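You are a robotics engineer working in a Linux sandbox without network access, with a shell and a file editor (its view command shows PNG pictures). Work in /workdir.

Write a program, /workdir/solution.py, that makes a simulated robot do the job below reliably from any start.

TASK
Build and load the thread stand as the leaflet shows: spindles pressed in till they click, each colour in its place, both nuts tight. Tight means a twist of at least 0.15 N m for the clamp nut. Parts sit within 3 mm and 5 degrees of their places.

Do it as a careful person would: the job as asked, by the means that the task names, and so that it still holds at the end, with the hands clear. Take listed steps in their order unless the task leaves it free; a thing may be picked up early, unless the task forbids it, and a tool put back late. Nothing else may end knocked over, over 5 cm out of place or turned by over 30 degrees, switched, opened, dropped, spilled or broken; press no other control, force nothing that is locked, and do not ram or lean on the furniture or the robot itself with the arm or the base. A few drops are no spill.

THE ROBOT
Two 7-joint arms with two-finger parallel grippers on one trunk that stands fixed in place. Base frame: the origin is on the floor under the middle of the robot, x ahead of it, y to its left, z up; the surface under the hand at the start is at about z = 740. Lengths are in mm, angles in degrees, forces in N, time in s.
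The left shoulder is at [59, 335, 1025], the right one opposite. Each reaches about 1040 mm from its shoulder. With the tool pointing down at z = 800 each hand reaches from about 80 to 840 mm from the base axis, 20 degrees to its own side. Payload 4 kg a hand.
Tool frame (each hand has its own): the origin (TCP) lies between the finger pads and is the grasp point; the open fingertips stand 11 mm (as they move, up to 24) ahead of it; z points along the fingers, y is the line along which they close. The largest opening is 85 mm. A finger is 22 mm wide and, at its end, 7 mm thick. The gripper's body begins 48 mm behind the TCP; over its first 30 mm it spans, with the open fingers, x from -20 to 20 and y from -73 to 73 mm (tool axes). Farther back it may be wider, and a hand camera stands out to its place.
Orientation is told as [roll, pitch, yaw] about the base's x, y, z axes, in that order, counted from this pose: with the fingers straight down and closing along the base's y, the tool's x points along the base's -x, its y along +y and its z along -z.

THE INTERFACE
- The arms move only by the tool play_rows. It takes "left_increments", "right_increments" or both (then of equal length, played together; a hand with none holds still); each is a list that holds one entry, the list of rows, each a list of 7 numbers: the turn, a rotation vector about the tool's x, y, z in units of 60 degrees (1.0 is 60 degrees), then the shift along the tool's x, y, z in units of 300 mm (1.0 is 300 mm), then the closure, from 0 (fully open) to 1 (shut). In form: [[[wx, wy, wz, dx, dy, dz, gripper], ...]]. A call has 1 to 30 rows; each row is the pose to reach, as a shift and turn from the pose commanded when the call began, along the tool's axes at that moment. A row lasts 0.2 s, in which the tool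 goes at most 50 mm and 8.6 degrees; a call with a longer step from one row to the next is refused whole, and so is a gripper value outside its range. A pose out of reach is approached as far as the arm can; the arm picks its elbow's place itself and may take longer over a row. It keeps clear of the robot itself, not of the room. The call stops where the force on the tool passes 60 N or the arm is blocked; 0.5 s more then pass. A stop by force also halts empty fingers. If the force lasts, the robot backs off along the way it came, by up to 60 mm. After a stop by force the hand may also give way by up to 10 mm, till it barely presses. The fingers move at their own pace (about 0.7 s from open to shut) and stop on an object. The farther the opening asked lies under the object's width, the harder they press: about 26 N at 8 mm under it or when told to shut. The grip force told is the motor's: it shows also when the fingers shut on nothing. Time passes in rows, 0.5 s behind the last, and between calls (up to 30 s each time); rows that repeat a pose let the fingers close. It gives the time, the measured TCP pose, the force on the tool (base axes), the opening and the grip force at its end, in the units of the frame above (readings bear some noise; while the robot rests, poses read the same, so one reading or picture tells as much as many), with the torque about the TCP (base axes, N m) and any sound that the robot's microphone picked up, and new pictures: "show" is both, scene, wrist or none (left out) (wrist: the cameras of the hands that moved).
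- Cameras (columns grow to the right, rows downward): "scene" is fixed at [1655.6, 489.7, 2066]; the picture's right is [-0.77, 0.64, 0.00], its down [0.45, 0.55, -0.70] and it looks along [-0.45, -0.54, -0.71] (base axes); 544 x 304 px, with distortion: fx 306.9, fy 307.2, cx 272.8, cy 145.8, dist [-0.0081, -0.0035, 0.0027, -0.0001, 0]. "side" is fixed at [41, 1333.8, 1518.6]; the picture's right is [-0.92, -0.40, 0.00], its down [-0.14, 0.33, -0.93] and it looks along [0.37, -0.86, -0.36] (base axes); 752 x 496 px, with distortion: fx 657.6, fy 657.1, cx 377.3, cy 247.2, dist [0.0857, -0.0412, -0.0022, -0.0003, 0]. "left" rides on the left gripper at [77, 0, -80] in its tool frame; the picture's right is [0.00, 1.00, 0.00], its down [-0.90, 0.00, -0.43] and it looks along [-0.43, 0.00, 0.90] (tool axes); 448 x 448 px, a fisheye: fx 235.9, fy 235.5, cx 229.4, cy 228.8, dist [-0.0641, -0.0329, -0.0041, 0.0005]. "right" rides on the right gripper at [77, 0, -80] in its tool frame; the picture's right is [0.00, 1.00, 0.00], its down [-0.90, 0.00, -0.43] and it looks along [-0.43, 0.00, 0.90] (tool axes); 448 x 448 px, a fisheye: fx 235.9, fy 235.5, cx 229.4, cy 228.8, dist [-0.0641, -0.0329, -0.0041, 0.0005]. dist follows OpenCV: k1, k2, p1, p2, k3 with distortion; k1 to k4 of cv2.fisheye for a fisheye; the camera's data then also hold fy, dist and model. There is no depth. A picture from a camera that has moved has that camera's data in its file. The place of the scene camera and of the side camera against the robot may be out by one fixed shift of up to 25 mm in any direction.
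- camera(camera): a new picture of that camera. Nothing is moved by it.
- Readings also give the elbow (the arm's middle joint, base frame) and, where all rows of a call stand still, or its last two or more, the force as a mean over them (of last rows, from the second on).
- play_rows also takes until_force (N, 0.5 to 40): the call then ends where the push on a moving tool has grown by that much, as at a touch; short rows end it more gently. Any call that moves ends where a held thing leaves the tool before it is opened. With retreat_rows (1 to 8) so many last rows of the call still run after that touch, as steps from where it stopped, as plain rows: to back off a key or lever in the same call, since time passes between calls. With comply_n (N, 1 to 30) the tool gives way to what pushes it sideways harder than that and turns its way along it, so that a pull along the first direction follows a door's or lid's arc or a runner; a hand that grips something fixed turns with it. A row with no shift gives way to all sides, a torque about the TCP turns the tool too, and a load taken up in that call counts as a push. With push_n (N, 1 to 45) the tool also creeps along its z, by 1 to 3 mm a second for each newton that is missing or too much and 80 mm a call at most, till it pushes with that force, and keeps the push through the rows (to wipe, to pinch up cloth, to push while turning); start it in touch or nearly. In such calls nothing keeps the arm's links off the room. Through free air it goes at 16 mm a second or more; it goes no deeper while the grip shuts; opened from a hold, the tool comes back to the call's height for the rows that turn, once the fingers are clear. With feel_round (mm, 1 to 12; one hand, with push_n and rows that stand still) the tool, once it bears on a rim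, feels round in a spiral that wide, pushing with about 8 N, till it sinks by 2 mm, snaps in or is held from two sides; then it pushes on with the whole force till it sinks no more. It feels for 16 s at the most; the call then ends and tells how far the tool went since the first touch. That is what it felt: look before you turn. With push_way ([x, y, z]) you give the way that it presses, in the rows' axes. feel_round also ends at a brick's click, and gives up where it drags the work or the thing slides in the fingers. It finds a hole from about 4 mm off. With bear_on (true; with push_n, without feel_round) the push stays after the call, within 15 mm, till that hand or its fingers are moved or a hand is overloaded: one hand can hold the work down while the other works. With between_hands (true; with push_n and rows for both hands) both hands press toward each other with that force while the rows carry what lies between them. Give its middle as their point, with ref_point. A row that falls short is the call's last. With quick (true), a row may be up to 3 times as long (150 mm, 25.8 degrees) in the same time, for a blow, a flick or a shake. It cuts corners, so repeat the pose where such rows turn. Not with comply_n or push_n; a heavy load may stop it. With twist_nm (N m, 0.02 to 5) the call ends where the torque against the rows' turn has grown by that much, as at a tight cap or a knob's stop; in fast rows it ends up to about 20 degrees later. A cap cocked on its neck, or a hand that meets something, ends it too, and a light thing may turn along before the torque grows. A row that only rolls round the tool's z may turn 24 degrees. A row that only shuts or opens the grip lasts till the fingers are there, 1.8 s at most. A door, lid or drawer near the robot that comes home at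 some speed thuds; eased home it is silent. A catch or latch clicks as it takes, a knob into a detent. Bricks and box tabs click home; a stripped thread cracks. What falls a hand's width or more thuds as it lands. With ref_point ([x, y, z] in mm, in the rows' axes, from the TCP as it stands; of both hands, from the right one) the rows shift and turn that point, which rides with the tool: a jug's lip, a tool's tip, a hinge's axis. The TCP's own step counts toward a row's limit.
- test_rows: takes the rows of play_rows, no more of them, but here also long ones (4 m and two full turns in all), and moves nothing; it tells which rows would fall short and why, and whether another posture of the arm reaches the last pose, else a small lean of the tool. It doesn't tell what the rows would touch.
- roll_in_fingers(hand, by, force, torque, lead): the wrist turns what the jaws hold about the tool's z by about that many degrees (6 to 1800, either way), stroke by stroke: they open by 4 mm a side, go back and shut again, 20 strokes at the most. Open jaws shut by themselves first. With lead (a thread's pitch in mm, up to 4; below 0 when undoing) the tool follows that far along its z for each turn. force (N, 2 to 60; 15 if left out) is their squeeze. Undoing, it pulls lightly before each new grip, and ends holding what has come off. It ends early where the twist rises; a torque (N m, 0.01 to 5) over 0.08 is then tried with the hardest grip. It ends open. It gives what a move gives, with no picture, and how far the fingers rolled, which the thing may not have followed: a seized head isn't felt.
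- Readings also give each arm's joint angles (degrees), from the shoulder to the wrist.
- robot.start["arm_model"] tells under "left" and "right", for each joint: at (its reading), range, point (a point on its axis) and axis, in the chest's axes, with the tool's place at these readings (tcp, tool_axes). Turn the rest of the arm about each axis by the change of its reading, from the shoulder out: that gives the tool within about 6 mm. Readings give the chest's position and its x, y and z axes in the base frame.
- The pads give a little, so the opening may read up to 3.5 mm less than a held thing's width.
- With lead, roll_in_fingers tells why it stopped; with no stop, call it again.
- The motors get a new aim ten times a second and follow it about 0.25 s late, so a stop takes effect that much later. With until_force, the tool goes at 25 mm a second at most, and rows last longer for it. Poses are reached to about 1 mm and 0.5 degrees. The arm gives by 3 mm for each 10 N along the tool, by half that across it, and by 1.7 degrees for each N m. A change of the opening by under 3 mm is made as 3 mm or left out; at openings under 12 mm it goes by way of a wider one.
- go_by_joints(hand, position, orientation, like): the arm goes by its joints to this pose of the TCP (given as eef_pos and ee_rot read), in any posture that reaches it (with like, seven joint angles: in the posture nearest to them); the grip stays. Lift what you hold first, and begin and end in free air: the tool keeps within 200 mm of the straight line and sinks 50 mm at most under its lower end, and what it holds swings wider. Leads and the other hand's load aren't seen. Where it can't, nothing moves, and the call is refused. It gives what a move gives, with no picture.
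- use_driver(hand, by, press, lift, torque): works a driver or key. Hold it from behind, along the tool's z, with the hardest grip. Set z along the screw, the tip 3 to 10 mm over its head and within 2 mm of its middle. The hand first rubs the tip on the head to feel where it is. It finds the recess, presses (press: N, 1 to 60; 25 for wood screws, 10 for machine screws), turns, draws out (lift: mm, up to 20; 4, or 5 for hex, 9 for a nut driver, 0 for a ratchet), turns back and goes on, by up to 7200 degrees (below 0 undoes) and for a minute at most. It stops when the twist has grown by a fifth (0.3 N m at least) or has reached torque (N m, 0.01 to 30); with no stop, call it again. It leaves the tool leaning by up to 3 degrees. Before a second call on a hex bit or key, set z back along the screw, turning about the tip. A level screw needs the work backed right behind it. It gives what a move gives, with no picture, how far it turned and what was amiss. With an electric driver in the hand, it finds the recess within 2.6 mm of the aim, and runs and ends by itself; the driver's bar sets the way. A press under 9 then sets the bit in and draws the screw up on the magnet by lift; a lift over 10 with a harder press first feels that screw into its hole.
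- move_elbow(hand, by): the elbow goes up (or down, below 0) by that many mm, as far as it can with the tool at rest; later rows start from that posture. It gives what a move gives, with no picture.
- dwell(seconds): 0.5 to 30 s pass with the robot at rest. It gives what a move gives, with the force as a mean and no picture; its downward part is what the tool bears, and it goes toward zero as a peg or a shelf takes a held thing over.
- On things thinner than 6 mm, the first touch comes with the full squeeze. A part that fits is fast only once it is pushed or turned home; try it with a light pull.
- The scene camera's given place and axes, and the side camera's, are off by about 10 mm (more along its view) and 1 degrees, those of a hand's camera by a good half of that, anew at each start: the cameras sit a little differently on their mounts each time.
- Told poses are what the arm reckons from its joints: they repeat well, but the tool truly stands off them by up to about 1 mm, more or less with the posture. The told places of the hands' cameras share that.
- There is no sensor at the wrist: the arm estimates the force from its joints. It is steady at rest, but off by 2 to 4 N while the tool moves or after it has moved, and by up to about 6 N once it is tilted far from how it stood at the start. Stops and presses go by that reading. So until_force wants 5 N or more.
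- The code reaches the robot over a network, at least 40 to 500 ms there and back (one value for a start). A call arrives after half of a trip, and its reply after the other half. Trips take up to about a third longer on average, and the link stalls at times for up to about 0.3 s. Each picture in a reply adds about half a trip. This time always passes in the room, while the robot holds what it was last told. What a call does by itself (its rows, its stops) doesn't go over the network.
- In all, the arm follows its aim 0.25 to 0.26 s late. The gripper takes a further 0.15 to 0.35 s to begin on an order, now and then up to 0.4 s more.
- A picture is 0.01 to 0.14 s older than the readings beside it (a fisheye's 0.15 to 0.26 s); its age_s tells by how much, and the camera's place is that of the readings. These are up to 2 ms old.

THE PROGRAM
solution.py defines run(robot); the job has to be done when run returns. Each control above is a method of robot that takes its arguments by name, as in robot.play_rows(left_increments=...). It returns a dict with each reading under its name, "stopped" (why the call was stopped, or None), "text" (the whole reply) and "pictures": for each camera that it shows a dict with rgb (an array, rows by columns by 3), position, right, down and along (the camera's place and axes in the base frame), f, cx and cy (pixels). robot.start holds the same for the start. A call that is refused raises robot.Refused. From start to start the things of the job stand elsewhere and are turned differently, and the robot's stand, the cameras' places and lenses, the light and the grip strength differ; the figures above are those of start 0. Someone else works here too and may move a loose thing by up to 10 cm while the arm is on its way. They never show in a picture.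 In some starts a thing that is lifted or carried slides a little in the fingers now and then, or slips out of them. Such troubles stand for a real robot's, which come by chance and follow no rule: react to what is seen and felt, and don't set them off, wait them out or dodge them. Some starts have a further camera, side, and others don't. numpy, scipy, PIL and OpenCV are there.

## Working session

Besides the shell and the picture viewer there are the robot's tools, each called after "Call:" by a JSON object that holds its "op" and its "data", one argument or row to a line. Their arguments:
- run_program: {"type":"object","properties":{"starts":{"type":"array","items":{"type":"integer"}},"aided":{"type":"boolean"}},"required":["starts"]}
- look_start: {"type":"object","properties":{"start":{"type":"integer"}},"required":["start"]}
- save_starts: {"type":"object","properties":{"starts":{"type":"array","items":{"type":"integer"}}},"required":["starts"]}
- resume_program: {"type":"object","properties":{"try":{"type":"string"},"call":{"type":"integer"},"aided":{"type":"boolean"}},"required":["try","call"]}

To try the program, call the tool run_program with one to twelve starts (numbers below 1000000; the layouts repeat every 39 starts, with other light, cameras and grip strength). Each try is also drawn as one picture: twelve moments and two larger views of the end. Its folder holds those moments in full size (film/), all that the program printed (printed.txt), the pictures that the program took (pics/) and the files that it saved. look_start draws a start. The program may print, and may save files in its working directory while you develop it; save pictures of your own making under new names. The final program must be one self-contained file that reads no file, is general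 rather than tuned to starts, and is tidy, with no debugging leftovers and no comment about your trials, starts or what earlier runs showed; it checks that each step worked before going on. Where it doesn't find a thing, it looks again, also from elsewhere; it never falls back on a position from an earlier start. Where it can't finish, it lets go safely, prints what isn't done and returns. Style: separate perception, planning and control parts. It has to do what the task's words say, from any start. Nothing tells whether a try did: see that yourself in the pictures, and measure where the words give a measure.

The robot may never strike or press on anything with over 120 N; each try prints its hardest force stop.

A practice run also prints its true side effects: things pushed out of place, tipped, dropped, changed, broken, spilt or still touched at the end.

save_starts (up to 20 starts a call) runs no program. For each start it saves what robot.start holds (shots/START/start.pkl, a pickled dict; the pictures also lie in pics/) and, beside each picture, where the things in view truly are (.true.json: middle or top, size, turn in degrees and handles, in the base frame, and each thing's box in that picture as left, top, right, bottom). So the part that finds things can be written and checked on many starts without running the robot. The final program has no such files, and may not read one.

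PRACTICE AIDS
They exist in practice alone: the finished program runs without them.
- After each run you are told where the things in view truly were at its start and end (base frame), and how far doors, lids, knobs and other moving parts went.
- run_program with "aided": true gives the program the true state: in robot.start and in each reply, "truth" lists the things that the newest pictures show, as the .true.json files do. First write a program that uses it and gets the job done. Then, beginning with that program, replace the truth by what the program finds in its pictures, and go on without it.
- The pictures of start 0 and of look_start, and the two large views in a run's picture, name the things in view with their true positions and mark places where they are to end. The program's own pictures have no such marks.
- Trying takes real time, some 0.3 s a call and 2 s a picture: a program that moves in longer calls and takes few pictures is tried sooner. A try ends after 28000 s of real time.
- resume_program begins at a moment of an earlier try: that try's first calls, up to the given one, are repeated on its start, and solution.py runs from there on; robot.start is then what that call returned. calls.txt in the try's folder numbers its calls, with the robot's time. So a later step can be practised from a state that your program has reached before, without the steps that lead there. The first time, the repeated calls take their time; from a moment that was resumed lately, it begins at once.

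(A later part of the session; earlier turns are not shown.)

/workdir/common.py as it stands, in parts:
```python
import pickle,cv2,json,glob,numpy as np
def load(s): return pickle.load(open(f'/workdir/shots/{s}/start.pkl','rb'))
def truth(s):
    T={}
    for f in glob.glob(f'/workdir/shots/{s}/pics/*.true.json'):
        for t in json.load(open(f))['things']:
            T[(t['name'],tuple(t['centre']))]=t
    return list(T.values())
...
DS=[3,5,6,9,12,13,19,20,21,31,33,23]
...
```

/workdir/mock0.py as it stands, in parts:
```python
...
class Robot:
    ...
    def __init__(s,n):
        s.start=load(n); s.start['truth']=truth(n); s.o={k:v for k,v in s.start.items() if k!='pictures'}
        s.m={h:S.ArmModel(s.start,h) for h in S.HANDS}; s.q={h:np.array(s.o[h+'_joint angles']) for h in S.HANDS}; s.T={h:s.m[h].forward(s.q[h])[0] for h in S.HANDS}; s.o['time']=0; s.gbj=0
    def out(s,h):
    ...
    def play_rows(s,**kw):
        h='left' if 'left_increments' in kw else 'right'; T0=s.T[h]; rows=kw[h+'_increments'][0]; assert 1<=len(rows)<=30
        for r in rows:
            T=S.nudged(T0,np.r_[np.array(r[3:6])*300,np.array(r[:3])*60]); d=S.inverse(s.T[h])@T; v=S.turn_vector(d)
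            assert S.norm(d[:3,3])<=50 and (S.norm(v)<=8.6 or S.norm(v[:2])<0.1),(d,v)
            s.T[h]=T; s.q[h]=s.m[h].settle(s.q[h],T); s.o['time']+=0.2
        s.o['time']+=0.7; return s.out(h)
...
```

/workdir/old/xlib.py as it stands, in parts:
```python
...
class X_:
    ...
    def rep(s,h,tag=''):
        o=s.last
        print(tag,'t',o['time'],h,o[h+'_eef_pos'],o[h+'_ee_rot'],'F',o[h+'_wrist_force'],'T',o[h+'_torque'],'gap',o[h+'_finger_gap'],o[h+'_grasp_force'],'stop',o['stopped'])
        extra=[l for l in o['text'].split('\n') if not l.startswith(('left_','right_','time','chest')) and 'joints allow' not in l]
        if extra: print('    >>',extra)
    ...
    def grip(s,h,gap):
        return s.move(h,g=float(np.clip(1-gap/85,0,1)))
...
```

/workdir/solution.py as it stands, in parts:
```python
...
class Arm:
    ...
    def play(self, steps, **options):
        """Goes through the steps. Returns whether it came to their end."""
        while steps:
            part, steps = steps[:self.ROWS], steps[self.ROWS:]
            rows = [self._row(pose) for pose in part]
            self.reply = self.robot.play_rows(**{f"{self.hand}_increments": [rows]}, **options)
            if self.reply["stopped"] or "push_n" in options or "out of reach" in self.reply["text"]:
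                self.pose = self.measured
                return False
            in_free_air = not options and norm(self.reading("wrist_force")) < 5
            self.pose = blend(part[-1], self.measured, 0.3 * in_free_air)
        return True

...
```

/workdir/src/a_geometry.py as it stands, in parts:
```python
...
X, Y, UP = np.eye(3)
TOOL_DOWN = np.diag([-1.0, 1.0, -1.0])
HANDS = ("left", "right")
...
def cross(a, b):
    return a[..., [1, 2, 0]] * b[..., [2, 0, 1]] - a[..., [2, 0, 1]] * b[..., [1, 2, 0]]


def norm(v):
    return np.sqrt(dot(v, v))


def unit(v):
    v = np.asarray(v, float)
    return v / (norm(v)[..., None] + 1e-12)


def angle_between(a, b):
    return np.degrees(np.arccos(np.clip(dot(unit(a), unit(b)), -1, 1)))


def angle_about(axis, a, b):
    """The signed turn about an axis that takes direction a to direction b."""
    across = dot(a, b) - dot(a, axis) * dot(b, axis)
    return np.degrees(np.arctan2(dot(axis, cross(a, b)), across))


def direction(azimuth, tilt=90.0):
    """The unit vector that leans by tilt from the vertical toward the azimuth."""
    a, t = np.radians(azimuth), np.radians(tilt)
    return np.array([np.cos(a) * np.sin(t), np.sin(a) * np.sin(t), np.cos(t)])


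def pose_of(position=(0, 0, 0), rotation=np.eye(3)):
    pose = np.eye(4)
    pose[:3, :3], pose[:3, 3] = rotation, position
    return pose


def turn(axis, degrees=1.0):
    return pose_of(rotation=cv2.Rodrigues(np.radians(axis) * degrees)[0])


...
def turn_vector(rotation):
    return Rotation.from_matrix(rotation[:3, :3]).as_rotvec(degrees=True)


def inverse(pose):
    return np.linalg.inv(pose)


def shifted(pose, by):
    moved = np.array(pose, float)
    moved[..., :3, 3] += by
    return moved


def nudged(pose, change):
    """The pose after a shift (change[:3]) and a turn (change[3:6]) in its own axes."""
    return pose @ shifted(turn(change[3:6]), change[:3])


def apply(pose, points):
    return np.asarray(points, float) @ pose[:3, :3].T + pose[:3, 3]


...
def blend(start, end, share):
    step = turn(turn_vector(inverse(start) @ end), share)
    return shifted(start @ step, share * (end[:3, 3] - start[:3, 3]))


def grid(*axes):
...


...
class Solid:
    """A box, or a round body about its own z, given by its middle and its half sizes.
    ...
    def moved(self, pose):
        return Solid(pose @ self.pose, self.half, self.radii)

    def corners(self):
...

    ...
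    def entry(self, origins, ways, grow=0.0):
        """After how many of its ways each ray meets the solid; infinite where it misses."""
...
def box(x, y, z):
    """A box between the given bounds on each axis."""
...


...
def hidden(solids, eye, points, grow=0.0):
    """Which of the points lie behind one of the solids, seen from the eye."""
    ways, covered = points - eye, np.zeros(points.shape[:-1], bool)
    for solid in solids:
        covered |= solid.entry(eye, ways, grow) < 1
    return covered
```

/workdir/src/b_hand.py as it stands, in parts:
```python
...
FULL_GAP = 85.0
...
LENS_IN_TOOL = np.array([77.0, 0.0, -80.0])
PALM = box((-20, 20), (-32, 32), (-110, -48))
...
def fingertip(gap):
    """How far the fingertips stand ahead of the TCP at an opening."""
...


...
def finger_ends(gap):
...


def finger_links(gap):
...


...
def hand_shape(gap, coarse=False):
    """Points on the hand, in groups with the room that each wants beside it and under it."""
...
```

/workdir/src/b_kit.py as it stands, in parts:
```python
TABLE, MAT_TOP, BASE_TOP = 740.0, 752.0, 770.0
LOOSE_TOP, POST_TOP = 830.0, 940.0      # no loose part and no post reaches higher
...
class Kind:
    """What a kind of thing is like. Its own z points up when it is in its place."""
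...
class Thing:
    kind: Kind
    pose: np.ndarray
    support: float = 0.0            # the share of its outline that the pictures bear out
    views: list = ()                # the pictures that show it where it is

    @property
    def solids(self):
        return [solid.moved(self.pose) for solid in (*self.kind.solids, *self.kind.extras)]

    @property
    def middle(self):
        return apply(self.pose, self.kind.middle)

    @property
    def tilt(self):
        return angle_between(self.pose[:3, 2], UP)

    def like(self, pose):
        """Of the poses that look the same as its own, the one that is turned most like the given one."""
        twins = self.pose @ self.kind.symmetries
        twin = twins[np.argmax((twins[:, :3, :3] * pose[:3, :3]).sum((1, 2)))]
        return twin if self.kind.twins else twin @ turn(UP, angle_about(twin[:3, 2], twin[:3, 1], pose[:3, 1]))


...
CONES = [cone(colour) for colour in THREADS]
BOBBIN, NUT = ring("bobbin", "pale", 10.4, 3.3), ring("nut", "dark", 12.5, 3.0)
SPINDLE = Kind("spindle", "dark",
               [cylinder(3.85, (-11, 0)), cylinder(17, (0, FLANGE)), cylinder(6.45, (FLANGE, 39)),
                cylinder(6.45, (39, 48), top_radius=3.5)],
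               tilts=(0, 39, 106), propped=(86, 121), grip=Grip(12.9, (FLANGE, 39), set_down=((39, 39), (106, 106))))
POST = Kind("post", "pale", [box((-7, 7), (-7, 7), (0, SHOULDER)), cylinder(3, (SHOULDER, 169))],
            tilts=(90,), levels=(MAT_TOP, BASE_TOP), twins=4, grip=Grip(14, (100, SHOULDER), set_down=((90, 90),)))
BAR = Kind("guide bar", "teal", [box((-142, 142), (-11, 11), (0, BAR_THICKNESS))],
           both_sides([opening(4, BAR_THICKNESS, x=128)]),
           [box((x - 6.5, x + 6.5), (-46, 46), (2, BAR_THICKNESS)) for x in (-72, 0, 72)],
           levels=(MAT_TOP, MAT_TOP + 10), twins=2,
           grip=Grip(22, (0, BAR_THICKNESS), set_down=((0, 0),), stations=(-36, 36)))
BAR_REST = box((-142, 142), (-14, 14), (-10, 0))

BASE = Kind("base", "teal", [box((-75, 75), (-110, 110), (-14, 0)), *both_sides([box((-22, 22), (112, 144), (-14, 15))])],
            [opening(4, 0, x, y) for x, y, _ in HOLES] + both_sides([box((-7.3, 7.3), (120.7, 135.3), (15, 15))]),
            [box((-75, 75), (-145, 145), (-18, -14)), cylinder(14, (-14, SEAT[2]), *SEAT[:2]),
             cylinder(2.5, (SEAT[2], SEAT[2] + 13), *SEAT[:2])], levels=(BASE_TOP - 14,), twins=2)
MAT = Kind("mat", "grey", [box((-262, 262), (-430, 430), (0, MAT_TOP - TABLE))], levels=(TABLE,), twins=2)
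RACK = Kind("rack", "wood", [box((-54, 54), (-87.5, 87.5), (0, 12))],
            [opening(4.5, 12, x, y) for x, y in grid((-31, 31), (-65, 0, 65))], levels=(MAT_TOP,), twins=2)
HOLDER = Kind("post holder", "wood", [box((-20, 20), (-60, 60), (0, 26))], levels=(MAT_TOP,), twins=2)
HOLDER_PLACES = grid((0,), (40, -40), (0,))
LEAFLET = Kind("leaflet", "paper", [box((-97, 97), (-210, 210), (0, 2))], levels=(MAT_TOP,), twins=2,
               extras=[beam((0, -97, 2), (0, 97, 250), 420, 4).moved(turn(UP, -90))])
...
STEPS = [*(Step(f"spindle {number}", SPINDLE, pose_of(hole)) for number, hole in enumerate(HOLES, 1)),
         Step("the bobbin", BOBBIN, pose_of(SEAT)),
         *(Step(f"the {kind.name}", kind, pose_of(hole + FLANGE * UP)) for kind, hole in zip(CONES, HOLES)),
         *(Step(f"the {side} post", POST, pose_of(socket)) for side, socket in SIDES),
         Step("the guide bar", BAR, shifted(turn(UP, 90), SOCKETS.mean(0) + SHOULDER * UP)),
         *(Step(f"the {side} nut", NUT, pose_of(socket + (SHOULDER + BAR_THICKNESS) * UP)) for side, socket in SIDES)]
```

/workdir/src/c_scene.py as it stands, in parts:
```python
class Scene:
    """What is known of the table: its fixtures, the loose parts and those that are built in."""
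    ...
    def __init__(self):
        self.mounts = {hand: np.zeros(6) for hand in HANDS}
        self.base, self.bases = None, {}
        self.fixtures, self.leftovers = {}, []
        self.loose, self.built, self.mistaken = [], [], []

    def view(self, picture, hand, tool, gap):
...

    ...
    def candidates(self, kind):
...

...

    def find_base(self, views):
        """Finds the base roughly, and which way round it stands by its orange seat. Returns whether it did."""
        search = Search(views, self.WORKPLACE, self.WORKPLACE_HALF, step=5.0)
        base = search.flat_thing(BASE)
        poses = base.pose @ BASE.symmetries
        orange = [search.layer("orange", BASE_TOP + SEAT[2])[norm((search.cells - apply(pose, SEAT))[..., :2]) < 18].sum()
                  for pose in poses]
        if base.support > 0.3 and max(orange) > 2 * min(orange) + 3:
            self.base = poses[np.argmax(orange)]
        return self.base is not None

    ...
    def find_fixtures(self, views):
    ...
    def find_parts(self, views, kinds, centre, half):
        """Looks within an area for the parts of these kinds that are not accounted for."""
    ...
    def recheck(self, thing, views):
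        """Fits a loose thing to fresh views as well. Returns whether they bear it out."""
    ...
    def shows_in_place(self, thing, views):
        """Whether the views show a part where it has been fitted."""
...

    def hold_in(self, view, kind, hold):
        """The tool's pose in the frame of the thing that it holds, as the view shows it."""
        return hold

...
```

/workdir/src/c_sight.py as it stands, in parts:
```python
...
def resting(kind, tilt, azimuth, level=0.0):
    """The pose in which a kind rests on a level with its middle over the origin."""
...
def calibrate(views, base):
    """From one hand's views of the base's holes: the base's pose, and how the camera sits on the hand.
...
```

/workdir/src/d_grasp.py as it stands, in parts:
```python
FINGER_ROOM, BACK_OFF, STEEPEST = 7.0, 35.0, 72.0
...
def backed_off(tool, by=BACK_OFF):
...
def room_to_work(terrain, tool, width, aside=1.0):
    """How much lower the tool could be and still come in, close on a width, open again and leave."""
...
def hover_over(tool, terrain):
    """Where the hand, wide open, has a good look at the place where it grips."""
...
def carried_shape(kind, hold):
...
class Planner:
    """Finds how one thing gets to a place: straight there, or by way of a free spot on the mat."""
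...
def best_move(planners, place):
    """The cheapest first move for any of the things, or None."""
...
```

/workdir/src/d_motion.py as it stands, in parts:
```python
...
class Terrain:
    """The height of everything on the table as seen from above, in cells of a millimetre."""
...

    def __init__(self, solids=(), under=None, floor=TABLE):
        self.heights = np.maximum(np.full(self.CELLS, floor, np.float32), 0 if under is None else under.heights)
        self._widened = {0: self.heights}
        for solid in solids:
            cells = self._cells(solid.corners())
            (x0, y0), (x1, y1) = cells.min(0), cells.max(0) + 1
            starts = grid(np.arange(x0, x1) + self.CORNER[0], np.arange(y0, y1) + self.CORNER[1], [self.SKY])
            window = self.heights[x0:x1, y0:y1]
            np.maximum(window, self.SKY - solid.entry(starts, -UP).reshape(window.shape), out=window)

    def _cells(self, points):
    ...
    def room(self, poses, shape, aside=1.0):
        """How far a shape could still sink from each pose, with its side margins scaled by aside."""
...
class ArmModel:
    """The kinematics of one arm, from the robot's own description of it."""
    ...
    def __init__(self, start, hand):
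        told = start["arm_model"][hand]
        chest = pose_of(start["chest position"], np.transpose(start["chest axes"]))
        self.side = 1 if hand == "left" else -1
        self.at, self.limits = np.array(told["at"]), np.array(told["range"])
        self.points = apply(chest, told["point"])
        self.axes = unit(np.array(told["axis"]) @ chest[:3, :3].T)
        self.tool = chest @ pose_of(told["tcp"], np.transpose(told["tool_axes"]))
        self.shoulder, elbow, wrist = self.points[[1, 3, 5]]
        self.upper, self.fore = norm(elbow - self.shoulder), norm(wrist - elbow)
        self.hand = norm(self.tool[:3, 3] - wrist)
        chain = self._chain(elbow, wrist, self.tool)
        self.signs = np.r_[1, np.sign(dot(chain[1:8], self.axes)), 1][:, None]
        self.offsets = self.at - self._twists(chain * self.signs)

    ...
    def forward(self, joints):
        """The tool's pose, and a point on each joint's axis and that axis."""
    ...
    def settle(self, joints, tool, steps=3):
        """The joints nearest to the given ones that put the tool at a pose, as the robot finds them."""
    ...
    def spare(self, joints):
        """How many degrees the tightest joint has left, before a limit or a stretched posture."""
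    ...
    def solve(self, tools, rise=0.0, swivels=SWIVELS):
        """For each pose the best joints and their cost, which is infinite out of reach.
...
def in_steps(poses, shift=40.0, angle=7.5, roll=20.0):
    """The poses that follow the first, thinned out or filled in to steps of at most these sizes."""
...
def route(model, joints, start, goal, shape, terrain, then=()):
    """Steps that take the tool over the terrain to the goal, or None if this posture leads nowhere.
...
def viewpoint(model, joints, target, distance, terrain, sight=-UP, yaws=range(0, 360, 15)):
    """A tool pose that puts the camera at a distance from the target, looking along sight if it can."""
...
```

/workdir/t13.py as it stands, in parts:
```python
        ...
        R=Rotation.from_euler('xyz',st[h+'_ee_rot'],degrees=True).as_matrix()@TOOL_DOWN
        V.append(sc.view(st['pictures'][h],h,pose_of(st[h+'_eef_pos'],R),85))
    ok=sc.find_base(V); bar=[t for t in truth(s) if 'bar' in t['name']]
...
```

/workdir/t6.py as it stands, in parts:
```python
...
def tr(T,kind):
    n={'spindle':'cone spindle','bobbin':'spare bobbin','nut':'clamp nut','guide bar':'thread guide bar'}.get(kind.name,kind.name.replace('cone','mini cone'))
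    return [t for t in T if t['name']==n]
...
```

```bash
cd /workdir && cat > src/f_arm.py <<'E'


# ======================================================================================
# Control
# ======================================================================================

class Setback(Exception):
    """A step did not go as planned; the job looks again and goes on from what it finds."""


class Arm:
    """One arm of the robot: its readings, its commanded pose and its elementary moves."""
    ROWS, TOUCH = 30, 10.0

    def __init__(self, robot, hand):
        self.robot, self.hand = robot, hand
        self.model = ArmModel(robot.start, hand)
        self.reply = robot.start
        self.pose = self.measured
        self.opening = FULL_GAP
        self.clicked = False

    def reading(self, name):
        return np.array(self.reply[f"{self.hand}_{name}"], float)

    @property
    def measured(self):
        rotation = Rotation.from_euler("xyz", self.reading("ee_rot"), degrees=True).as_matrix()
        return pose_of(self.reading("eef_pos"), rotation @ TOOL_DOWN)

    @property
    def joints(self):
        return self.reading("joint angles")

    @property
    def gap(self):
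        return float(self.reading("finger_gap"))

    def grips(self, kind):
        return self.opening == 0 and abs(self.gap - kind.grip.width) < 3.5

    def _row(self, pose):
        step = inverse(self.pose) @ pose
        closure = np.clip(1 - self.opening / FULL_GAP, 0, 1)
        return np.r_[turn_vector(step) / 60, step[:3, 3] / 300, closure].tolist()

    def _call(self, control, **arguments):
        try:
            self.reply = getattr(self.robot, control)(**arguments)
        except self.robot.Refused as refusal:
            raise Setback(f"the robot refused a move: {refusal}") from refusal
        self.clicked |= bool(re.search(r"heard:.*(snap|click)", self.reply["text"]))

    def play(self, steps, **options):
        """Goes through the steps. Returns whether it came to their end."""
        while steps:
            part, steps = steps[:self.ROWS], steps[self.ROWS:]
            self._call("play_rows", **{f"{self.hand}_increments": [[self._row(pose) for pose in part]]}, **options)
            if self.reply["stopped"] or "push_n" in options or "out of reach" in self.reply["text"]:
                self.pose = self.measured
                return False
            in_free_air = not options and norm(self.reading("wrist_force")) < 5
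            self.pose = blend(part[-1], self.measured, 0.3 * in_free_air)
        return True

    def follow(self, steps):
        if not self.play(steps):
            raise Setback(f"the {self.hand} hand did not get there: {self.reply['stopped'] or 'out of reach'}")

    def move(self, *poses, pace=25.0):
        """Goes straight from pose to pose, at most pace mm in a row."""
        self.follow(in_steps([self.pose, *poses], pace))

    def set_gap(self, opening):
        if opening != self.opening:
            self.opening = opening
            self.play([self.pose])

    def feel_toward(self, pose):
        """Goes slowly toward a pose till it touches something, and rests there without pressing."""
        if self.play(in_steps([self.pose, pose], 4.0), until_force=self.TOUCH):
            if norm((self.measured - pose)[:3, 3]) > 1.5:
                self.play([shifted(pose, (self.measured - pose)[:3, 3])])

    def press_down(self, force, **options):
        self.play([self.pose] * 6, push_n=force, push_way=(-UP @ self.pose[:3, :3]).tolist(), **options)

    def roll(self, by, **options):
        """Turns what the fingers hold, stroke by stroke. Returns how far they rolled."""
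        self._call("roll_in_fingers", hand=self.hand, by=by, **options)
        self.pose, self.opening = self.measured, self.gap
        return abs(float(re.search(r"fingers rolled: *(-?[\d.]+)", self.reply["text"]).group(1)))

    def travel(self, goal, shape, terrain, then=()):
        """Goes over the terrain to the goal and comes to rest there."""
        steps = route(self.model, self.joints, self.pose, goal, shape, terrain, then)
        self.follow((steps or self._change_posture(goal, shape, terrain, then)) + [goal] * 2)

    def _change_posture(self, goal, shape, terrain, then):
        """Swings the elbow, in free air, to where the way to the goal is open. Returns that way."""
        free = shifted(self.pose, max(0.0, 60 - terrain.room(self.pose[None], shape, aside=2.0)[0]) * UP)
        for swivel in self.model.SWIVELS:
            joints, cost = self.model.solve(free[None], swivels=[swivel])
            if np.isfinite(cost[0]) and route(self.model, joints[0], free, goal, shape, terrain, then):
                self.move(free)
                angles = Rotation.from_matrix(free[:3, :3] @ TOOL_DOWN).as_euler("xyz", degrees=True)
                self._call("go_by_joints", hand=self.hand, position=free[:3, 3].tolist(), orientation=angles.tolist(),
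                           like=self.model.settle(joints[0], free).tolist())
                self.pose = self.measured
                steps = route(self.model, self.joints, self.pose, goal, shape, terrain, then)
                if steps:
                    return steps
        raise Setback(f"the {self.hand} arm finds no way there")
E
cat > src/g_job.py <<'E'


class Lookout:
    """Moves the hands' cameras about, one arm at a time, and hands their pictures to the scene."""
    OVERVIEWS = ((520, 0), (560, -220), (560, 220), (700, 0), (400, 0))
    SURVEY = ((130, 200), (130, 400), (-20, 460), (-170, 400), (-20, 300), (-170, 180))
    CLOSE_SURVEY = grid((-200, -60, 80, 200), (70, 210, 350, 490))
    BASE_VIEWS = ((280, 0, 0, 15), (210, 0.25, -0.55, 60), (220, 0, 0.45, 120), (160, 0, 0, 180))
    PARTS = (BAR, *sorted(CONES, key=lambda kind: kind.look == "pale"), SPINDLE, NUT, BOBBIN, POST)

    def __init__(self, robot):
        self.robot, self.scene = robot, Scene()
        self.arms = {hand: Arm(robot, hand) for hand in HANDS}
        self.out = list(HANDS)      # the hands that are over the table
        self.unseen_top = POST_TOP  # how high things may reach that the scene does not know

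    def airspace(self):
        return Terrain(self.scene.solids(), floor=self.unseen_top)

    def park(self, hand):
        arm = self.arms[hand]
        side = arm.model.side
        arm.opening = FULL_GAP
        arm.travel(pose_of((330, 480 * side, 1100), turn(UP, 90 * side)[:3, :3] @ TOOL_DOWN),
                   hand_shape(FULL_GAP), self.airspace())
        self.out.remove(hand)

    def use(self, hand):
        """The arm of a hand, once the other is out of its way."""
        for other in set(self.out) - {hand}:
            self.park(other)
        self.out = [hand]
        return self.arms[hand]

    def picture(self, arm):
        picture = self.robot.camera(camera=arm.hand)["pictures"][arm.hand]
        return self.scene.view(picture, arm.hand, arm.measured, arm.gap)

    def look(self, hand, target, distance, **wishes):
        """A list with a view of the target, which is empty if the camera cannot get there."""
        arm, airspace = self.use(hand), self.airspace()
        pose = viewpoint(arm.model, arm.joints, np.asarray(target, float), distance, airspace, **wishes)
        if pose is None:
            return []
        try:
            arm.opening = FULL_GAP
            arm.travel(pose, hand_shape(FULL_GAP), airspace)
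        except Setback:
            return []
        return [self.picture(arm)]

    def sweep(self, spots, distance):
        """Views of the spots, given from the base and mirrored, each side by the hand that belongs to it."""
        views = []
        for hand in sorted(HANDS, key=lambda hand: hand not in self.out):
            side = self.arms[hand].model.side
            for x, y in spots:
                target = (self.scene.base[0, 3] + x, self.scene.base[1, 3] + side * y, MAT_TOP)
                views += self.look(hand, target, distance, yaws=side * np.arange(60, 200, 15))
        return views

    def look_around(self, point, distance=250, reach=45):
        """Views of a point from three sides."""
        hand = self.out[0]
        if self.arms[hand].model.side * point[1] < -150:
            hand = HANDS[1 - HANDS.index(hand)]
        sides = [direction(azimuth) for azimuth in (180, 60, -60)]
        return sum((self.look(hand, point + reach * side, distance, sight=-UP - 0.3 * side) for side in sides), [])

    def survey(self):
        """Finds the base, the fixtures and the parts, and how each camera is mounted."""
        for x, y in self.OVERVIEWS:
            views = self.look("right", (x, y, MAT_TOP), 380)
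            if views and self.scene.find_base(views):
                break
        else:
            raise Setback("the base is not to be seen")
        views = self.sweep(self.SURVEY, 310)
        self.scene.find_fixtures(views)
        self.unseen_top = LOOSE_TOP
        for hand in HANDS:
            views += self._calibrate(hand, views)
        self.scene.find_fixtures(views)
        self._search_table(views, self.PARTS)
        if any(map(self.scene.lacking, self.PARTS)):
            self._search_table(self.sweep(self.CLOSE_SURVEY, 240), self.PARTS)

    def _calibrate(self, hand, earlier):
        model, middle, views = self.arms[hand].model, self.scene.base[:3, 3], []
        outward = unit((middle - model.shoulder) * (1, 1, 0))
        for farther in (0, 30, 60):
            for distance, ahead, aside, yaw in self.BASE_VIEWS:
                sight = ahead * outward + aside * model.side * cross(UP, outward) - UP
                views += self.look(hand, middle, distance + farther, sight=sight,
                                   yaws=model.side * (yaw + np.array([-15, 0, 15])))
            if self.scene.calibrate(hand, earlier + views):
                return views
        raise Setback(f"the {hand} camera does not make out the base's holes")

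    def _search_table(self, views, kinds):
        self.scene.find_parts(views, kinds, self.scene.base[:3, 3] + 10 * X, (260, 590))

    def search_near(self, kind, point):
        point = np.r_[point[:2], MAT_TOP]
        self.scene.find_parts(self.look_around(point), [kind], point, (190, 190))

    def find(self, kind):
        """The loose parts of a kind; if none is known, it looks over the whole table, and then more closely."""
        for spots, distance in ((self.SURVEY, 310), (self.CLOSE_SURVEY, 240)):
            if not self.scene.candidates(kind):
                self._search_table(self.sweep(spots, distance), [kind])
        return self.scene.candidates(kind)


class Job:
    """Takes the leaflet's steps in their order, each until it has worked."""
    MOVES = 10
    CLICK_FORCE, SEEK_FORCE, SEEK_WIDTH = 25.0, 12.0, 6.0
    THREAD_LENGTH, THREAD_LEAD, TIGHT = 6.0, 0.8, 0.25

    def __init__(self, robot):
        self.lookout = Lookout(robot)
        self.scene = self.lookout.scene
        self.steps = list(STEPS)
        self.carried = None     # the move whose thing is in the fingers
        self.astray = None      # where a thing was last known that is no longer there

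    def run(self):
        self.lookout.survey()
        while self.steps:
            self.take(self.steps[0])
            self.steps.pop(0)

    def finish(self):
        """Puts back what a hand still holds and takes the hands clear."""
        for _ in range(3):
            try:
                self.put_back()
                for hand in list(self.lookout.out):
                    self.lookout.park(hand)
                return
            except Setback as setback:
                print(f"While clearing the hands: {setback}")

    def take(self, step):
        setbacks = 0
        for _ in range(self.MOVES):
            try:
                self.put_back()
                if self.astray is not None:
                    point, self.astray = self.astray, None
                    self.lookout.search_near(step.kind, point)
                move = self.plan(step, setbacks)
                self.pick(move)
                if move.rest is None:
                    return self.fit(move, step)
                self.set_down(move, move.end, move.rest)
            except Setback as setback:
                print(f"Setback with {step.name}: {setback}")
                setbacks += 1
        raise Setback(f"{step.name} could not be fitted")

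    def plan(self, step, setbacks):
        things = self.lookout.find(step.kind)
        if not things:
            raise LookupError(f"{step.name} is not to be found")
        in_the_way = [thing for thing in things if self.scene.is_on_base(thing)]
        models = [arm.model for arm in self.lookout.arms.values()]
        planners = [Planner(thing, Terrain(self.scene.solids(without=thing)), models, self.lookout.out[0], setbacks)
                    for thing in in_the_way or things]
        move = best_move(planners, self.scene.base @ step.place)
        if move is None:
            self.lose(planners[0].thing)
            raise Setback("there is no way to grip it as it was seen")
        return move

    def lose(self, thing):
        self.scene.loose.remove(thing)
        self.astray = thing.middle

    def pick(self, move):
        """Has a last look at the thing from above it, and grips it."""
        arm, thing, tool = self.lookout.use(move.hand), move.thing, move.start @ move.hold
        width = thing.kind.grip.width
        arm.opening = FULL_GAP
        arm.travel(hover_over(tool, Terrain(self.scene.solids())), hand_shape(FULL_GAP), self.lookout.airspace(),
                   then=[backed_off(tool), tool])
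        if not self.scene.recheck(thing, [self.lookout.picture(arm)]):
            self.lose(thing)
            raise Setback("it is not where it was seen")
        if not adapt(move, Terrain(self.scene.solids(without=thing))):
            raise Setback("it lies otherwise than it seemed")
        tool = move.start @ move.hold
        arm.set_gap(width + 2 * FINGER_ROOM)
        arm.move(shifted(backed_off(tool), 20 * UP), backed_off(tool))
        arm.feel_toward(tool)
        if norm((arm.measured - tool)[:3, 3]) < 3.5:
            arm.set_gap(0)
        if not arm.grips(thing.kind):
            self.lose(thing)
            self.withdraw(arm, width)
            raise Setback("the fingers did not get hold of it")
        move.hold = gripped(move, arm.measured)
        self.scene.take(thing)
        self.carried = move

    def withdraw(self, arm, width):
        """Lets go, draws the fingers off and opens them wide. Returns the view from there."""
        tool = arm.pose
        arm.set_gap(width + 2 * FINGER_ROOM)
        self.carried = None
        arm.move(backed_off(tool), hover_over(tool, Terrain(self.scene.solids())), pace=18)
        arm.set_gap(FULL_GAP)
        return self.lookout.picture(arm)

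    def lower(self, move, pose, is_exact=False):
        """Carries the thing over a pose and lowers it till it touches. Returns its height above that pose."""
        arm, kind, terrain = self.lookout.arms[move.hand], move.thing.kind, Terrain(self.scene.solids())
        shape, tool = carried_shape(kind, move.hold), pose @ move.hold
        rise = (max(0.0, -terrain.room(tool[None], shape[-1:])[0]) + 6) * UP
        arm.travel(shifted(tool, rise), shape, terrain, then=[tool])
        move.hold = self.scene.hold_in(self.lookout.picture(arm), kind, move.hold)
        if is_exact and not is_fit_for(move, pose, terrain):
            raise Setback("it has slid in the fingers")
        if norm((pose @ move.hold - tool)[:3, 3]) > 0.7:
            arm.move(shifted(pose @ move.hold, rise))
        arm.clicked = False
        arm.feel_toward(shifted(pose @ move.hold, -6 * UP))
        return self.height(move, pose)

    def height(self, move, pose):
        """How far the thing in the fingers stands above a pose."""
        arm = self.lookout.arms[move.hand]
        if not arm.grips(move.thing.kind):
            raise Setback("it has slipped out of the fingers")
        return (arm.measured @ inverse(move.hold) - pose)[2, 3]

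    def set_down(self, move, pose, rest):
        arm, thing = self.lookout.arms[move.hand], move.thing
        if self.lower(move, pose) > 8:
            arm.press_down(self.SEEK_FORCE, feel_round=self.SEEK_WIDTH)
        thing.pose = rest
        self.scene.loose.append(thing)
        thing.views = [self.withdraw(arm, thing.kind.grip.width)]

    def put_back(self):
        """Empties the hand after a setback: the thing goes back to where it came from, or has been dropped."""
        move = self.carried
        if move and self.lookout.arms[move.hand].grips(move.thing.kind):
            self.set_down(move, move.start, move.start)
        elif move:
            arm = self.lookout.arms[move.hand]
            self.astray = arm.pose[:3, 3]
            self.withdraw(arm, move.thing.kind.grip.width)

    def fit(self, move, step):
        """Lowers the thing into its place, makes it fast and sees that it is there."""
        arm, thing = self.lookout.arms[move.hand], move.thing
        place = self.scene.bases[move.hand] @ inverse(self.scene.base) @ move.end
        stop = self.THREAD_LENGTH if step.kind is NUT else 0.0
        force = self.CLICK_FORCE if step.kind is SPINDLE else self.SEEK_FORCE
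        if self.lower(move, place, is_exact=True) > stop + 3:
            arm.press_down(force, feel_round=self.SEEK_WIDTH)
        if step.kind is SPINDLE and not arm.clicked and self.height(move, place) < 6:
            arm.press_down(force)
        if not (arm.clicked if step.kind is SPINDLE else self.height(move, place) < stop + 3):
            raise Setback("it does not go home")
        if step.kind is NUT:
            self.tighten(arm)
        thing.pose = place
        self.scene.built.append(thing)
        views = [self.withdraw(arm, thing.kind.grip.width)]
        if not (self.scene.shows_in_place(thing, views)
                or self.scene.shows_in_place(thing, self.lookout.look_around(thing.middle, 200, 0) or views)):
            self.scene.built.remove(thing)
            self.astray = thing.middle
            raise Setback("it does not show in its place")

    def tighten(self, arm):
        rolled = 0.0
        while rolled < 4000:
            rolled += max(arm.roll(1800, lead=self.THREAD_LEAD, torque=self.TIGHT), 100)
            if "twist" in (arm.reply["stopped"] or ""):
                return
            if arm.reply["stopped"]:
                break
        arm.set_gap(0)
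        raise Setback("it does not get tight")


def run(robot):
    job = Job(robot)
    try:
        job.run()
    except (Setback, LookupError) as trouble:
        print(f"Stopped: {trouble}. Not done: {', '.join(step.name for step in job.steps)}.")
    job.finish()
E
cat >> src/d_grasp.py <<'E'


def adapt(move, terrain):
    """Aims a move anew at its thing, which has been seen again. Returns whether it still suits."""
    start = move.thing.like(move.start)
    tool = start @ move.hold
    change = inverse(move.start @ move.hold) @ tool
    lack = max(0.0, -room_to_work(terrain, tool, move.thing.kind.grip.width, aside=0.7))
    move.start, move.hold = start, inverse(start) @ shifted(tool, lack * UP)
    return lack < 3 and norm(change[:3, 3]) < 12 and norm(turn_vector(change)) < 10


def gripped(move, tool):
    """The hold that results from closing the fingers at a pose: they centre the thing between them."""
    off = apply(inverse(move.start @ move.hold), tool[:3, 3])
    return move.hold @ pose_of(off * (1, 0, 1))


def is_fit_for(move, place, terrain):
    """Whether the thing, as it is held, can be brought to a place."""
    kind = move.thing.kind
    return room_to_work(terrain, place @ move.hold, kind.grip.width, aside=0.5) > -3
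E
python3 - <<'E'
p='/workdir/src/d_motion.py'; s=open(p).read()
s=s.replace('''    def __init__(self, solids=(), under=None, floor=TABLE):
        self.heights = np.maximum(np.full(self.CELLS, floor, np.float32), 0 if under is None else under.heights)
''','''    def __init__(self, solids, floor=TABLE):
        self.heights = np.full(self.CELLS, floor, np.float32)
''').replace('''        for solid in solids:
            cells = self._cells(solid.corners())''','''        for solid in (solid for solid in solids if solid.corners()[:, 2].max() > floor):
            cells = self._cells(solid.corners())''')
open(p,'w').write(s)
p='/workdir/src/c_scene.py'; s=open(p).read()
s=s.replace("        self.fixtures, self.leftovers = {}, []\n","        self.fixtures = {}\n")
s=s.replace('''    def find_base(self''','''    def is_on_base(self, thing):
        return (np.abs(apply(inverse(self.base), thing.middle)[:2]) < (85, 150)).all()

    def take(self, thing):
        self.loose.remove(thing)
        if thing.kind is BAR:
            self.fixtures.setdefault(BAR_REST, Thing(BAR_REST, thing.pose))

    def find_base(self''')
open(p,'w').write(s)
p='/workdir/src/b_kit.py'; s=open(p).read()
s=s.replace('BAR_REST = box((-142, 142), (-14, 14), (-10, 0))','BAR_REST = Kind("bar rest", "wood", [box((-142, 142), (-14, 14), (-10, 0))])')
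open(p,'w').write(s)
E
cat > build.sh <<'E'
#!/bin/bash
# build.sh [dev]: joins the parts into solution.py
cd /workdir/src; cat a_geometry.py b_hand.py b_kit.py c_sight.py c_scene.py d_motion.py d_grasp.py f_arm.py g_job.py > ../clean.py
cp ../clean.py ../solution.py
for x in "$@"; do cat $x.py >> ../solution.py; done
wc -l ../solution.py
E
chmod +x build.sh
cat > src/dev.py <<'E'


# ---- development hooks (not part of the final program)
import pickle as _pickle, time as _time, traceback as _tb
_log = open('log.txt', 'w'); _D = dict(views=[], events=[], truth=None, t=0.0, t0=_time.time())
def _f(a, n=1): return str(np.round(np.asarray(a, float), n).tolist()).replace(' ', '')
def log(*a):
    _log.write('%6.1f ' % _D['t'] + ' '.join(map(str, a)) + '\n'); _log.flush()
_print = print
def print(*a):
    log('!!', *a); _print('%.0f' % _D['t'], *[str(x)[:150] for x in a])
_NAMES = {'spindle': 'cone spindle', 'bobbin': 'spare bobbin', 'nut': 'clamp nut', 'guide bar': 'thread guide bar', 'post': 'square post'}
def _true(thing, truth=None):
    n = _NAMES.get(thing.kind.name, thing.kind.name.replace('cone', 'mini cone'))
    T = [t for t in (truth or _D['truth'] or []) if t['name'] == n]
    if not T: return 'no truth'
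    t = min(T, key=lambda t: norm(thing.middle - t['centre']))
    return 'true-seen %s tilt %s/%.0f' % (_f(np.array(t['centre']) - thing.middle), t['tilt'], thing.tilt)
def _save():
    _pickle.dump(dict(views=_D['views'], events=_D['events']), open('dev.pkl', 'wb'))
def _things(ts): return [(t.kind.name, t.pose.copy(), float(t.support)) for t in ts]
def _event(name, scene, **kw):
    _D['events'].append(dict(name=name, t=_D['t'], truth=_D['truth'], base=scene.base, bases=dict(scene.bases), mounts=dict(scene.mounts), fixtures=_things(scene.fixtures.values()), loose=_things(scene.loose), built=_things(scene.built), **kw))
def _wrap(cls, name):
    def deco(f):
        old = getattr(cls, name); setattr(cls, name, lambda self, *a, **k: f(old, self, *a, **k))
    return deco
class _Robot:
    def __init__(s, r): s.r = r; s.start = r.start; s.Refused = r.Refused
    def __getattr__(s, name):
        def call(**kw):
            o = getattr(s.r, name)(**kw)
            if o.get('truth'): _D['truth'] = o['truth']
            if 'time' in o: _D['t'] = o['time']
            if name != 'camera':
                h = kw.get('hand') or ('left' if 'left_increments' in kw else 'right')
                rows = kw.get(h + '_increments', [[]])[0]; opt = {k: v for k, v in kw.items() if 'increments' not in k and k not in ('push_way', 'position', 'orientation', 'like', 'hand')}
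                extra = [l[:160] for l in o['text'].split('\n') if l and not l.startswith(('left_', 'right_', 'time', 'chest')) and 'joints allow' not in l]
                log('    >', name[:4], h[0], len(rows), opt or '', _f(o[h + '_eef_pos']), _f(o[h + '_ee_rot'], 0), 'F', _f(o[h + '_wrist_force'], 0), 'gap', o[h + '_finger_gap'], extra or '')
            return o
        return call
@_wrap(Scene, 'view')
def _(old, self, picture, hand, tool, gap):
    v = old(self, picture, hand, tool, gap); v.n = len(_D['views'])
    p = {k: picture[k] for k in ('position', 'right', 'down', 'along', 'f', 'fy', 'cx', 'cy', 'dist')}
    p['png'] = cv2.imencode('.png', np.ascontiguousarray(picture['rgb']))[1]
    _D['views'].append(dict(pic=p, hand=hand, tool=tool, gap=gap, t=_D['t'], truth=_D['truth'])); return v
@_wrap(Scene, 'find_base')
def _(old, self, views):
    r = old(self, views); log('base', r and _f(self.base[:3, 3])); return r
@_wrap(Scene, 'calibrate')
def _(old, self, hand, views):
    r = old(self, hand, views); log('calibrate', hand, r and (_f(self.bases[hand][:3, 3]), _f(angle_about(UP, X, self.bases[hand][:3, 0]), 2), _f(self.mounts[hand]))); return r
@_wrap(Scene, 'find_fixtures')
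def _(old, self, views):
    old(self, views); log('fixtures', [(k.name, _f(t.pose[:3, 3] - self.base[:3, 3]), _f(angle_about(UP, X, t.pose[:3, 0])), _f(t.support, 2)) for k, t in self.fixtures.items()])
@_wrap(Scene, 'find_parts')
def _(old, self, views, kinds, centre, half):
    before = list(self.loose); _event('search', self, views=[v.n for v in views], kinds=[k.name for k in kinds], centre=centre, half=half)
    t = _time.time(); old(self, views, kinds, centre, half); log('search', _f(centre, 0), half, len(views), 'views %.0fs' % (_time.time() - t))
    T = sum((_D['views'][v.n]['truth'] or [] for v in views), [])
    for th in self.loose:
        if th not in before: log('  found', th.kind.name, _f(th.middle, 0), '%.2f' % th.support, _true(th, T))
    _save()
@_wrap(Scene, 'recheck')
def _(old, self, thing, views):
    _event('recheck', self, index=self.loose.index(thing), views=[v.n for v in views], earlier=[v.n for v in thing.views]); m = thing.middle
    r = old(self, thing, views); log('recheck', r, 'view', views[0].n, '%.2f' % thing.support, 'moved', _f(thing.middle - m), _true(thing)); return r
@_wrap(Scene, 'shows_in_place')
def _(old, self, thing, views):
    _event('in_place', self, index=self.built.index(thing), views=[v.n for v in views])
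    r = old(self, thing, views); log('in place', r, 'view', views[0].n, _true(thing)); _save(); return r
@_wrap(Scene, 'hold_in')
def _(old, self, view, kind, hold, *a):
    _event('hold', self, views=[view.n], kind=kind.name, hold=hold)
    r = old(self, view, kind, hold, *a); a, b = (Thing(kind, view.tool @ inverse(h)) for h in (hold, r))
    log('hold view', view.n, 'change', _f(b.middle - a.middle), '%.1f' % angle_between(a.pose[:3, 2], b.pose[:3, 2]), _true(b)); return r
@_wrap(Job, 'plan')
def _(old, self, step, setbacks):
    _event('plan', self.scene, step=step.name, busy=self.lookout.out[0]); t = _time.time(); m = old(self, step, setbacks)
    tilt = lambda p: '%.0f' % angle_between((p @ m.hold)[:3, 2], -UP)
    log('PLAN', step.name, m.hand, 'direct' if m.rest is None else 'detour to %s tilt %.0f' % (_f(m.end[:3, 3], 0), angle_between(m.end[:3, 2], UP)), 'cost %.1f' % m.cost, 'from', _f(m.thing.middle, 0), 'tilt %.0f' % m.thing.tilt, 'tool', tilt(m.start), tilt(m.end), 'hold', _f(m.hold[:3, 3]), '%.1fs' % (_time.time() - t), 'real %.0f' % (_time.time() - _D['t0']))
    return m
@_wrap(Job, 'height')
def _(old, self, move, pose):
    r = old(self, move, pose); log('height %.1f' % r); return r
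_run = run
def run(robot):
    try: _run(_Robot(robot))
    except Exception: log(_tb.format_exc()); _print(_tb.format_exc()[-600:])
    log('END real %.0f' % (_time.time() - _D['t0'])); _save()
E
cat > mock.py <<'E'
# kinematic mock with a plain renderer: exercises the whole program's logic
import sys,os,time,importlib
from common import *
sys.path.insert(0,'/workdir')
seed=int(sys.argv[1]); trouble=float(sys.argv[2]) if len(sys.argv)>2 else 0
os.makedirs(f'/workdir/tmp/m{seed}',exist_ok=True); os.chdir(f'/workdir/tmp/m{seed}')
import solution as S
from solution import *
del print
rng=np.random.default_rng(seed)
COL={'red':(170,45,42),'yellow':(205,170,40),'blue':(65,85,160),'green':(65,130,65),'purple':(110,70,140),'teal':(60,140,136),'wood':(210,172,118),'grey':(130,130,130),'dark':(38,38,38),'pale':(205,205,205),'paper':(225,225,225),'orange':(230,135,70)}
NAMES={'spindle':'cone spindle','bobbin':'spare bobbin','nut':'clamp nut','guide bar':'thread guide bar','post':'square post'}
class Robot:
    class Refused(Exception): pass
    def __init__(s,n):
        s.start=load(n); s.cam={h:s.start['pictures'][h] for h in HANDS}; s.o={k:v for k,v in s.start.items() if k not in('pictures','arm_model')}; s.o['time']=0
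        s.m={h:ArmModel(s.start,h) for h in HANDS}; s.q={h:np.array(s.o[h+'_joint angles']) for h in HANDS}; s.T={h:s.m[h].forward(s.q[h])[0] for h in HANDS}
        s.gap={h:85. for h in HANDS}; s.held={h:None for h in HANDS}; s.turns={}; s.rays={}
        bar=[t for t in truth(n) if 'bar' in t['name']][0]; C=np.array(bar['centre'])+[153,0,4]; C[2]=770; s.B=pose_of(C); at=lambda x,y,z: pose_of((C[0]+x,C[1]+y,z))
        s.fix=[Thing(BASE,s.B),Thing(MAT,at(48,0,740)),Thing(RACK,at(-49,-265,752)),Thing(HOLDER,at(65,-270,752)),Thing(LEAFLET,at(229,215,752))]
        s.things=[Thing(POST,at(65,-270+y,752)) for y in(-40,40)]+[Thing(BAR,at(-153,0,762)@turn(UP,90))]
        K={k.name:k for k in [*CONES,SPINDLE,NUT,BOBBIN]}
        if n in DS and seed<39: s.things+=[Thing(K[a],p) for a,p,_ in pickle.load(open(f'/workdir/tmp/found{n}.pkl','rb')) if a in K]
        else:
            for k,side in [(c,1) for c in CONES]+[(BOBBIN,1)]+[(SPINDLE,-1)]*6+[(NUT,-1)]*2:
                while True:
                    p=C+(rng.uniform(-190,170),side*rng.uniform(130,400),0); tilt=rng.choice([106]*6+[39]) if k is SPINDLE else k.tilts[1]*(rng.random()<0.15)
                    t=Thing(k,shifted(resting(k,tilt,rng.uniform(0,360),752),p*(1,1,0)))
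                    if s.terrain().height(apply(t.pose,k.skin),16).max()<753: s.things.append(t); break
        s.mount={h:np.r_[rng.normal(0,4,3),rng.normal(0,.4,3)] for h in HANDS}
    def solids(s,wo=None): return [Scene.TABLE_TOP]+[q for t in s.fix+s.things if t is not wo for q in t.solids]
    def terrain(s,wo=None): return Terrain(s.solids(wo))
    def out(s,h,stopped=None,text=''):
        T=s.T[h]; s.o[h+'_eef_pos']=T[:3,3].copy(); s.o[h+'_ee_rot']=Rotation.from_matrix(T[:3,:3]@TOOL_DOWN).as_euler('xyz',degrees=True); s.o[h+'_joint angles']=s.q[h]; s.o[h+'_finger_gap']=round(s.gap[h],1)
        s.o['text']=text+(stopped or ''); s.o['stopped']=stopped; return dict(s.o)
    def place_of(s,t,tol):
        for st in STEPS:
            P=s.B@st.place
            if st.kind is t.kind and norm((t.like(P)-P)[:2,3])<tol and t.like(P)[2,3]<P[2,3]+70 and t.like(P)[2,3]>P[2,3]-8: return P
    def floor(s,t,ter,tol=1.6):
        P=s.place_of(t,tol)
        if P is not None: return t.like(P)[2,3]-P[2,3]-(6 if t.kind is NUT and s.turns.get(t,0)<2100 else 0)
        if t.kind is POST and t.tilt<5 and min(norm((t.pose[:3,3]-apply(s.fix[3].pose,p))[:2]) for p in HOLDER_PLACES)<2: return t.pose[2,3]-752
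        if t.kind is BAR and t.pose[2,3]<790: return t.pose[2,3]-762
        return ter.room(t.pose[None],[(t.kind.skin,0,0)])[0]
    def goto(s,h,T):
        s.T[h]=T; s.q[h]=s.m[h].settle(s.q[h],T,2)
        if s.held[h]: s.held[h][0].pose=T@s.held[h][1]
    def fall(s,t,scatter=0):
        P=s.place_of(t,1.6)
        if P is not None and not scatter: t.pose=shifted(t.pose,-s.floor(t,None)*UP); return
        if not scatter and t.kind in(POST,BAR): t.pose=shifted(t.pose,-s.floor(t,s.terrain(t))*UP); return
        k=t.kind; tilt=t.tilt if not(k.reversible and t.tilt>90) else 180-t.tilt; az=angle_about(UP,X,t.pose[:3,2]); ter=s.terrain(t); m=t.middle
        tilt=rng.choice([106] if k is SPINDLE else k.tilts) if scatter else (0 if tilt<60 else 90) if k.reversible else min(k.tilts,key=lambda a:abs(a-tilt))
        for i in range(500):
            t.pose=shifted(resting(k,tilt,rng.uniform(0,360) if scatter else az,0),(m+rng.normal(0,scatter*(1+i/100),3))*(1,1,0)); g=ter.height(apply(t.pose,k.skin),2*bool(scatter))
            if not scatter or np.ptp(g)<1 and g.max() in(752,770): break
        t.pose=shifted(t.pose,g.max()*UP)
    def play_rows(s,until_force=None,push_n=None,push_way=None,feel_round=None,**kw):
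        h='left' if 'left_increments' in kw else 'right'; T0=s.T[h]; rows=kw[h+'_increments'][0]; assert 1<=len(rows)<=30; s.o['time']+=0.8; want=85*(1-rows[-1][6]); text=''
        t=s.held[h][0] if s.held[h] else None; ter=s.terrain(t)
        if t and want>s.gap[h]: s.held[h]=None; s.fall(t); t=None
        if not t:
            if want<s.gap[h]:
                for u in s.things:
                    p=apply(inverse(T0)@u.pose,u.kind.skin); tip=fingertip(u.kind.grip.width); c=(abs(p[:,0])<11)&(abs(p[:,1])<s.gap[h]/2)&(p[:,2]<tip)&(p[:,2]>tip-37)
                    if c.any() and want<u.kind.grip.width:
                        H=inverse(T0)@u.pose; H[1,3]-=(p[c,1].max()+p[c,1].min())/2; s.held[h]=(u,H); want=u.kind.grip.width; t=u; ter=s.terrain(u); break
            s.gap[h]=want
        if push_n:
            s.o['time']+=1.2; P=s.place_of(t,4.5 if feel_round else 1.6) if t else None
            if P is not None:
                s.goto(h,shifted(T0,(P-t.like(P))[:3,3]*(1,1,0))); s.goto(h,shifted(s.T[h],-s.floor(t,ter)*UP)); text='heard: snap' if t.kind is SPINDLE else ''
            return s.out(h,None,text)
        for r in rows:
            T=nudged(T0,np.r_[np.array(r[3:6])*300,np.array(r[:3])*60]); d=inverse(s.T[h])@T; v=turn_vector(d)
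            assert norm(d[:3,3])<=50 and (norm(v)<=8.6 or norm(v[:2])<0.1 and norm(v)<24),(d,v)
            s.goto(h,T); s.o['time']+=0.2
            if s.m[h].spare(s.q[h])<0: S.log('MOCK joint limit',s.q[h].round())
            if t:
                f=s.floor(t,ter)
                if f<0 and until_force: s.goto(h,shifted(T,-f*UP)); return s.out(h,'the force on the tool changed')
                if f<-2.5 and norm(d[:2,3])>1 and d[2,3]>0: S.log('MOCK carried thing hits',round(f,1))
                if not until_force and len(rows)>4 and rng.random()<trouble*0.01:
                    s.held[h]=None; s.gap[h]=0; s.fall(t,30); S.log('MOCK dropped',t.middle.round(),round(t.tilt)); return s.out(h,'the held thing left the tool')
            f=ter.room(T[None],[(p,0,0) for p,_,_ in hand_shape(round(s.gap[h]))])[0]
            if f<-1 and (norm(d[:2,3])>6 or f>-8 or t): S.log('MOCK hand hits',round(f,1))
        if not t and len(rows)>6 and rng.random()<trouble*0.1:
            u=min(s.things,key=lambda u:norm(u.middle-s.T[h][:3,3]))
            if s.place_of(u,3) is None and u.kind not in(POST,BAR): s.fall(u,45); S.log('MOCK moved',u.kind.name,u.middle.round(),round(u.tilt))
        return s.out(h)
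    def roll_in_fingers(s,hand,by,lead=0,torque=None):
        t=min(s.things,key=lambda u:norm(u.middle-s.T[hand][:3,3])); s.held[hand]=None; s.gap[hand]=38; n=min(1000,2170-s.turns.get(t,0)); s.turns[t]=s.turns.get(t,0)+n; s.o['time']+=60
        t.pose=shifted(t.pose,-n/360*UP); s.goto(hand,shifted(s.T[hand],-n/360*lead*UP)); return s.out(hand,'the twist at the wrist rose' if n<1000 else None,f'fingers rolled: {n}\n')
    def go_by_joints(s,hand,position,orientation,like):
        s.q[hand]=np.array(like); s.goto(hand,s.m[hand].forward(s.q[hand])[0]); S.log('MOCK go_by_joints'); return s.out(hand)
    def camera(s,camera):
        c=dict(s.cam[camera]); T=s.T[camera]; told=T@pose_of(LENS_IN_TOOL,np.array([[0,1,0],[-.9026,0,-.4305],[-.4305,0,.9026]]).T); P=nudged(told,s.mount[camera])
        if camera not in s.rays:
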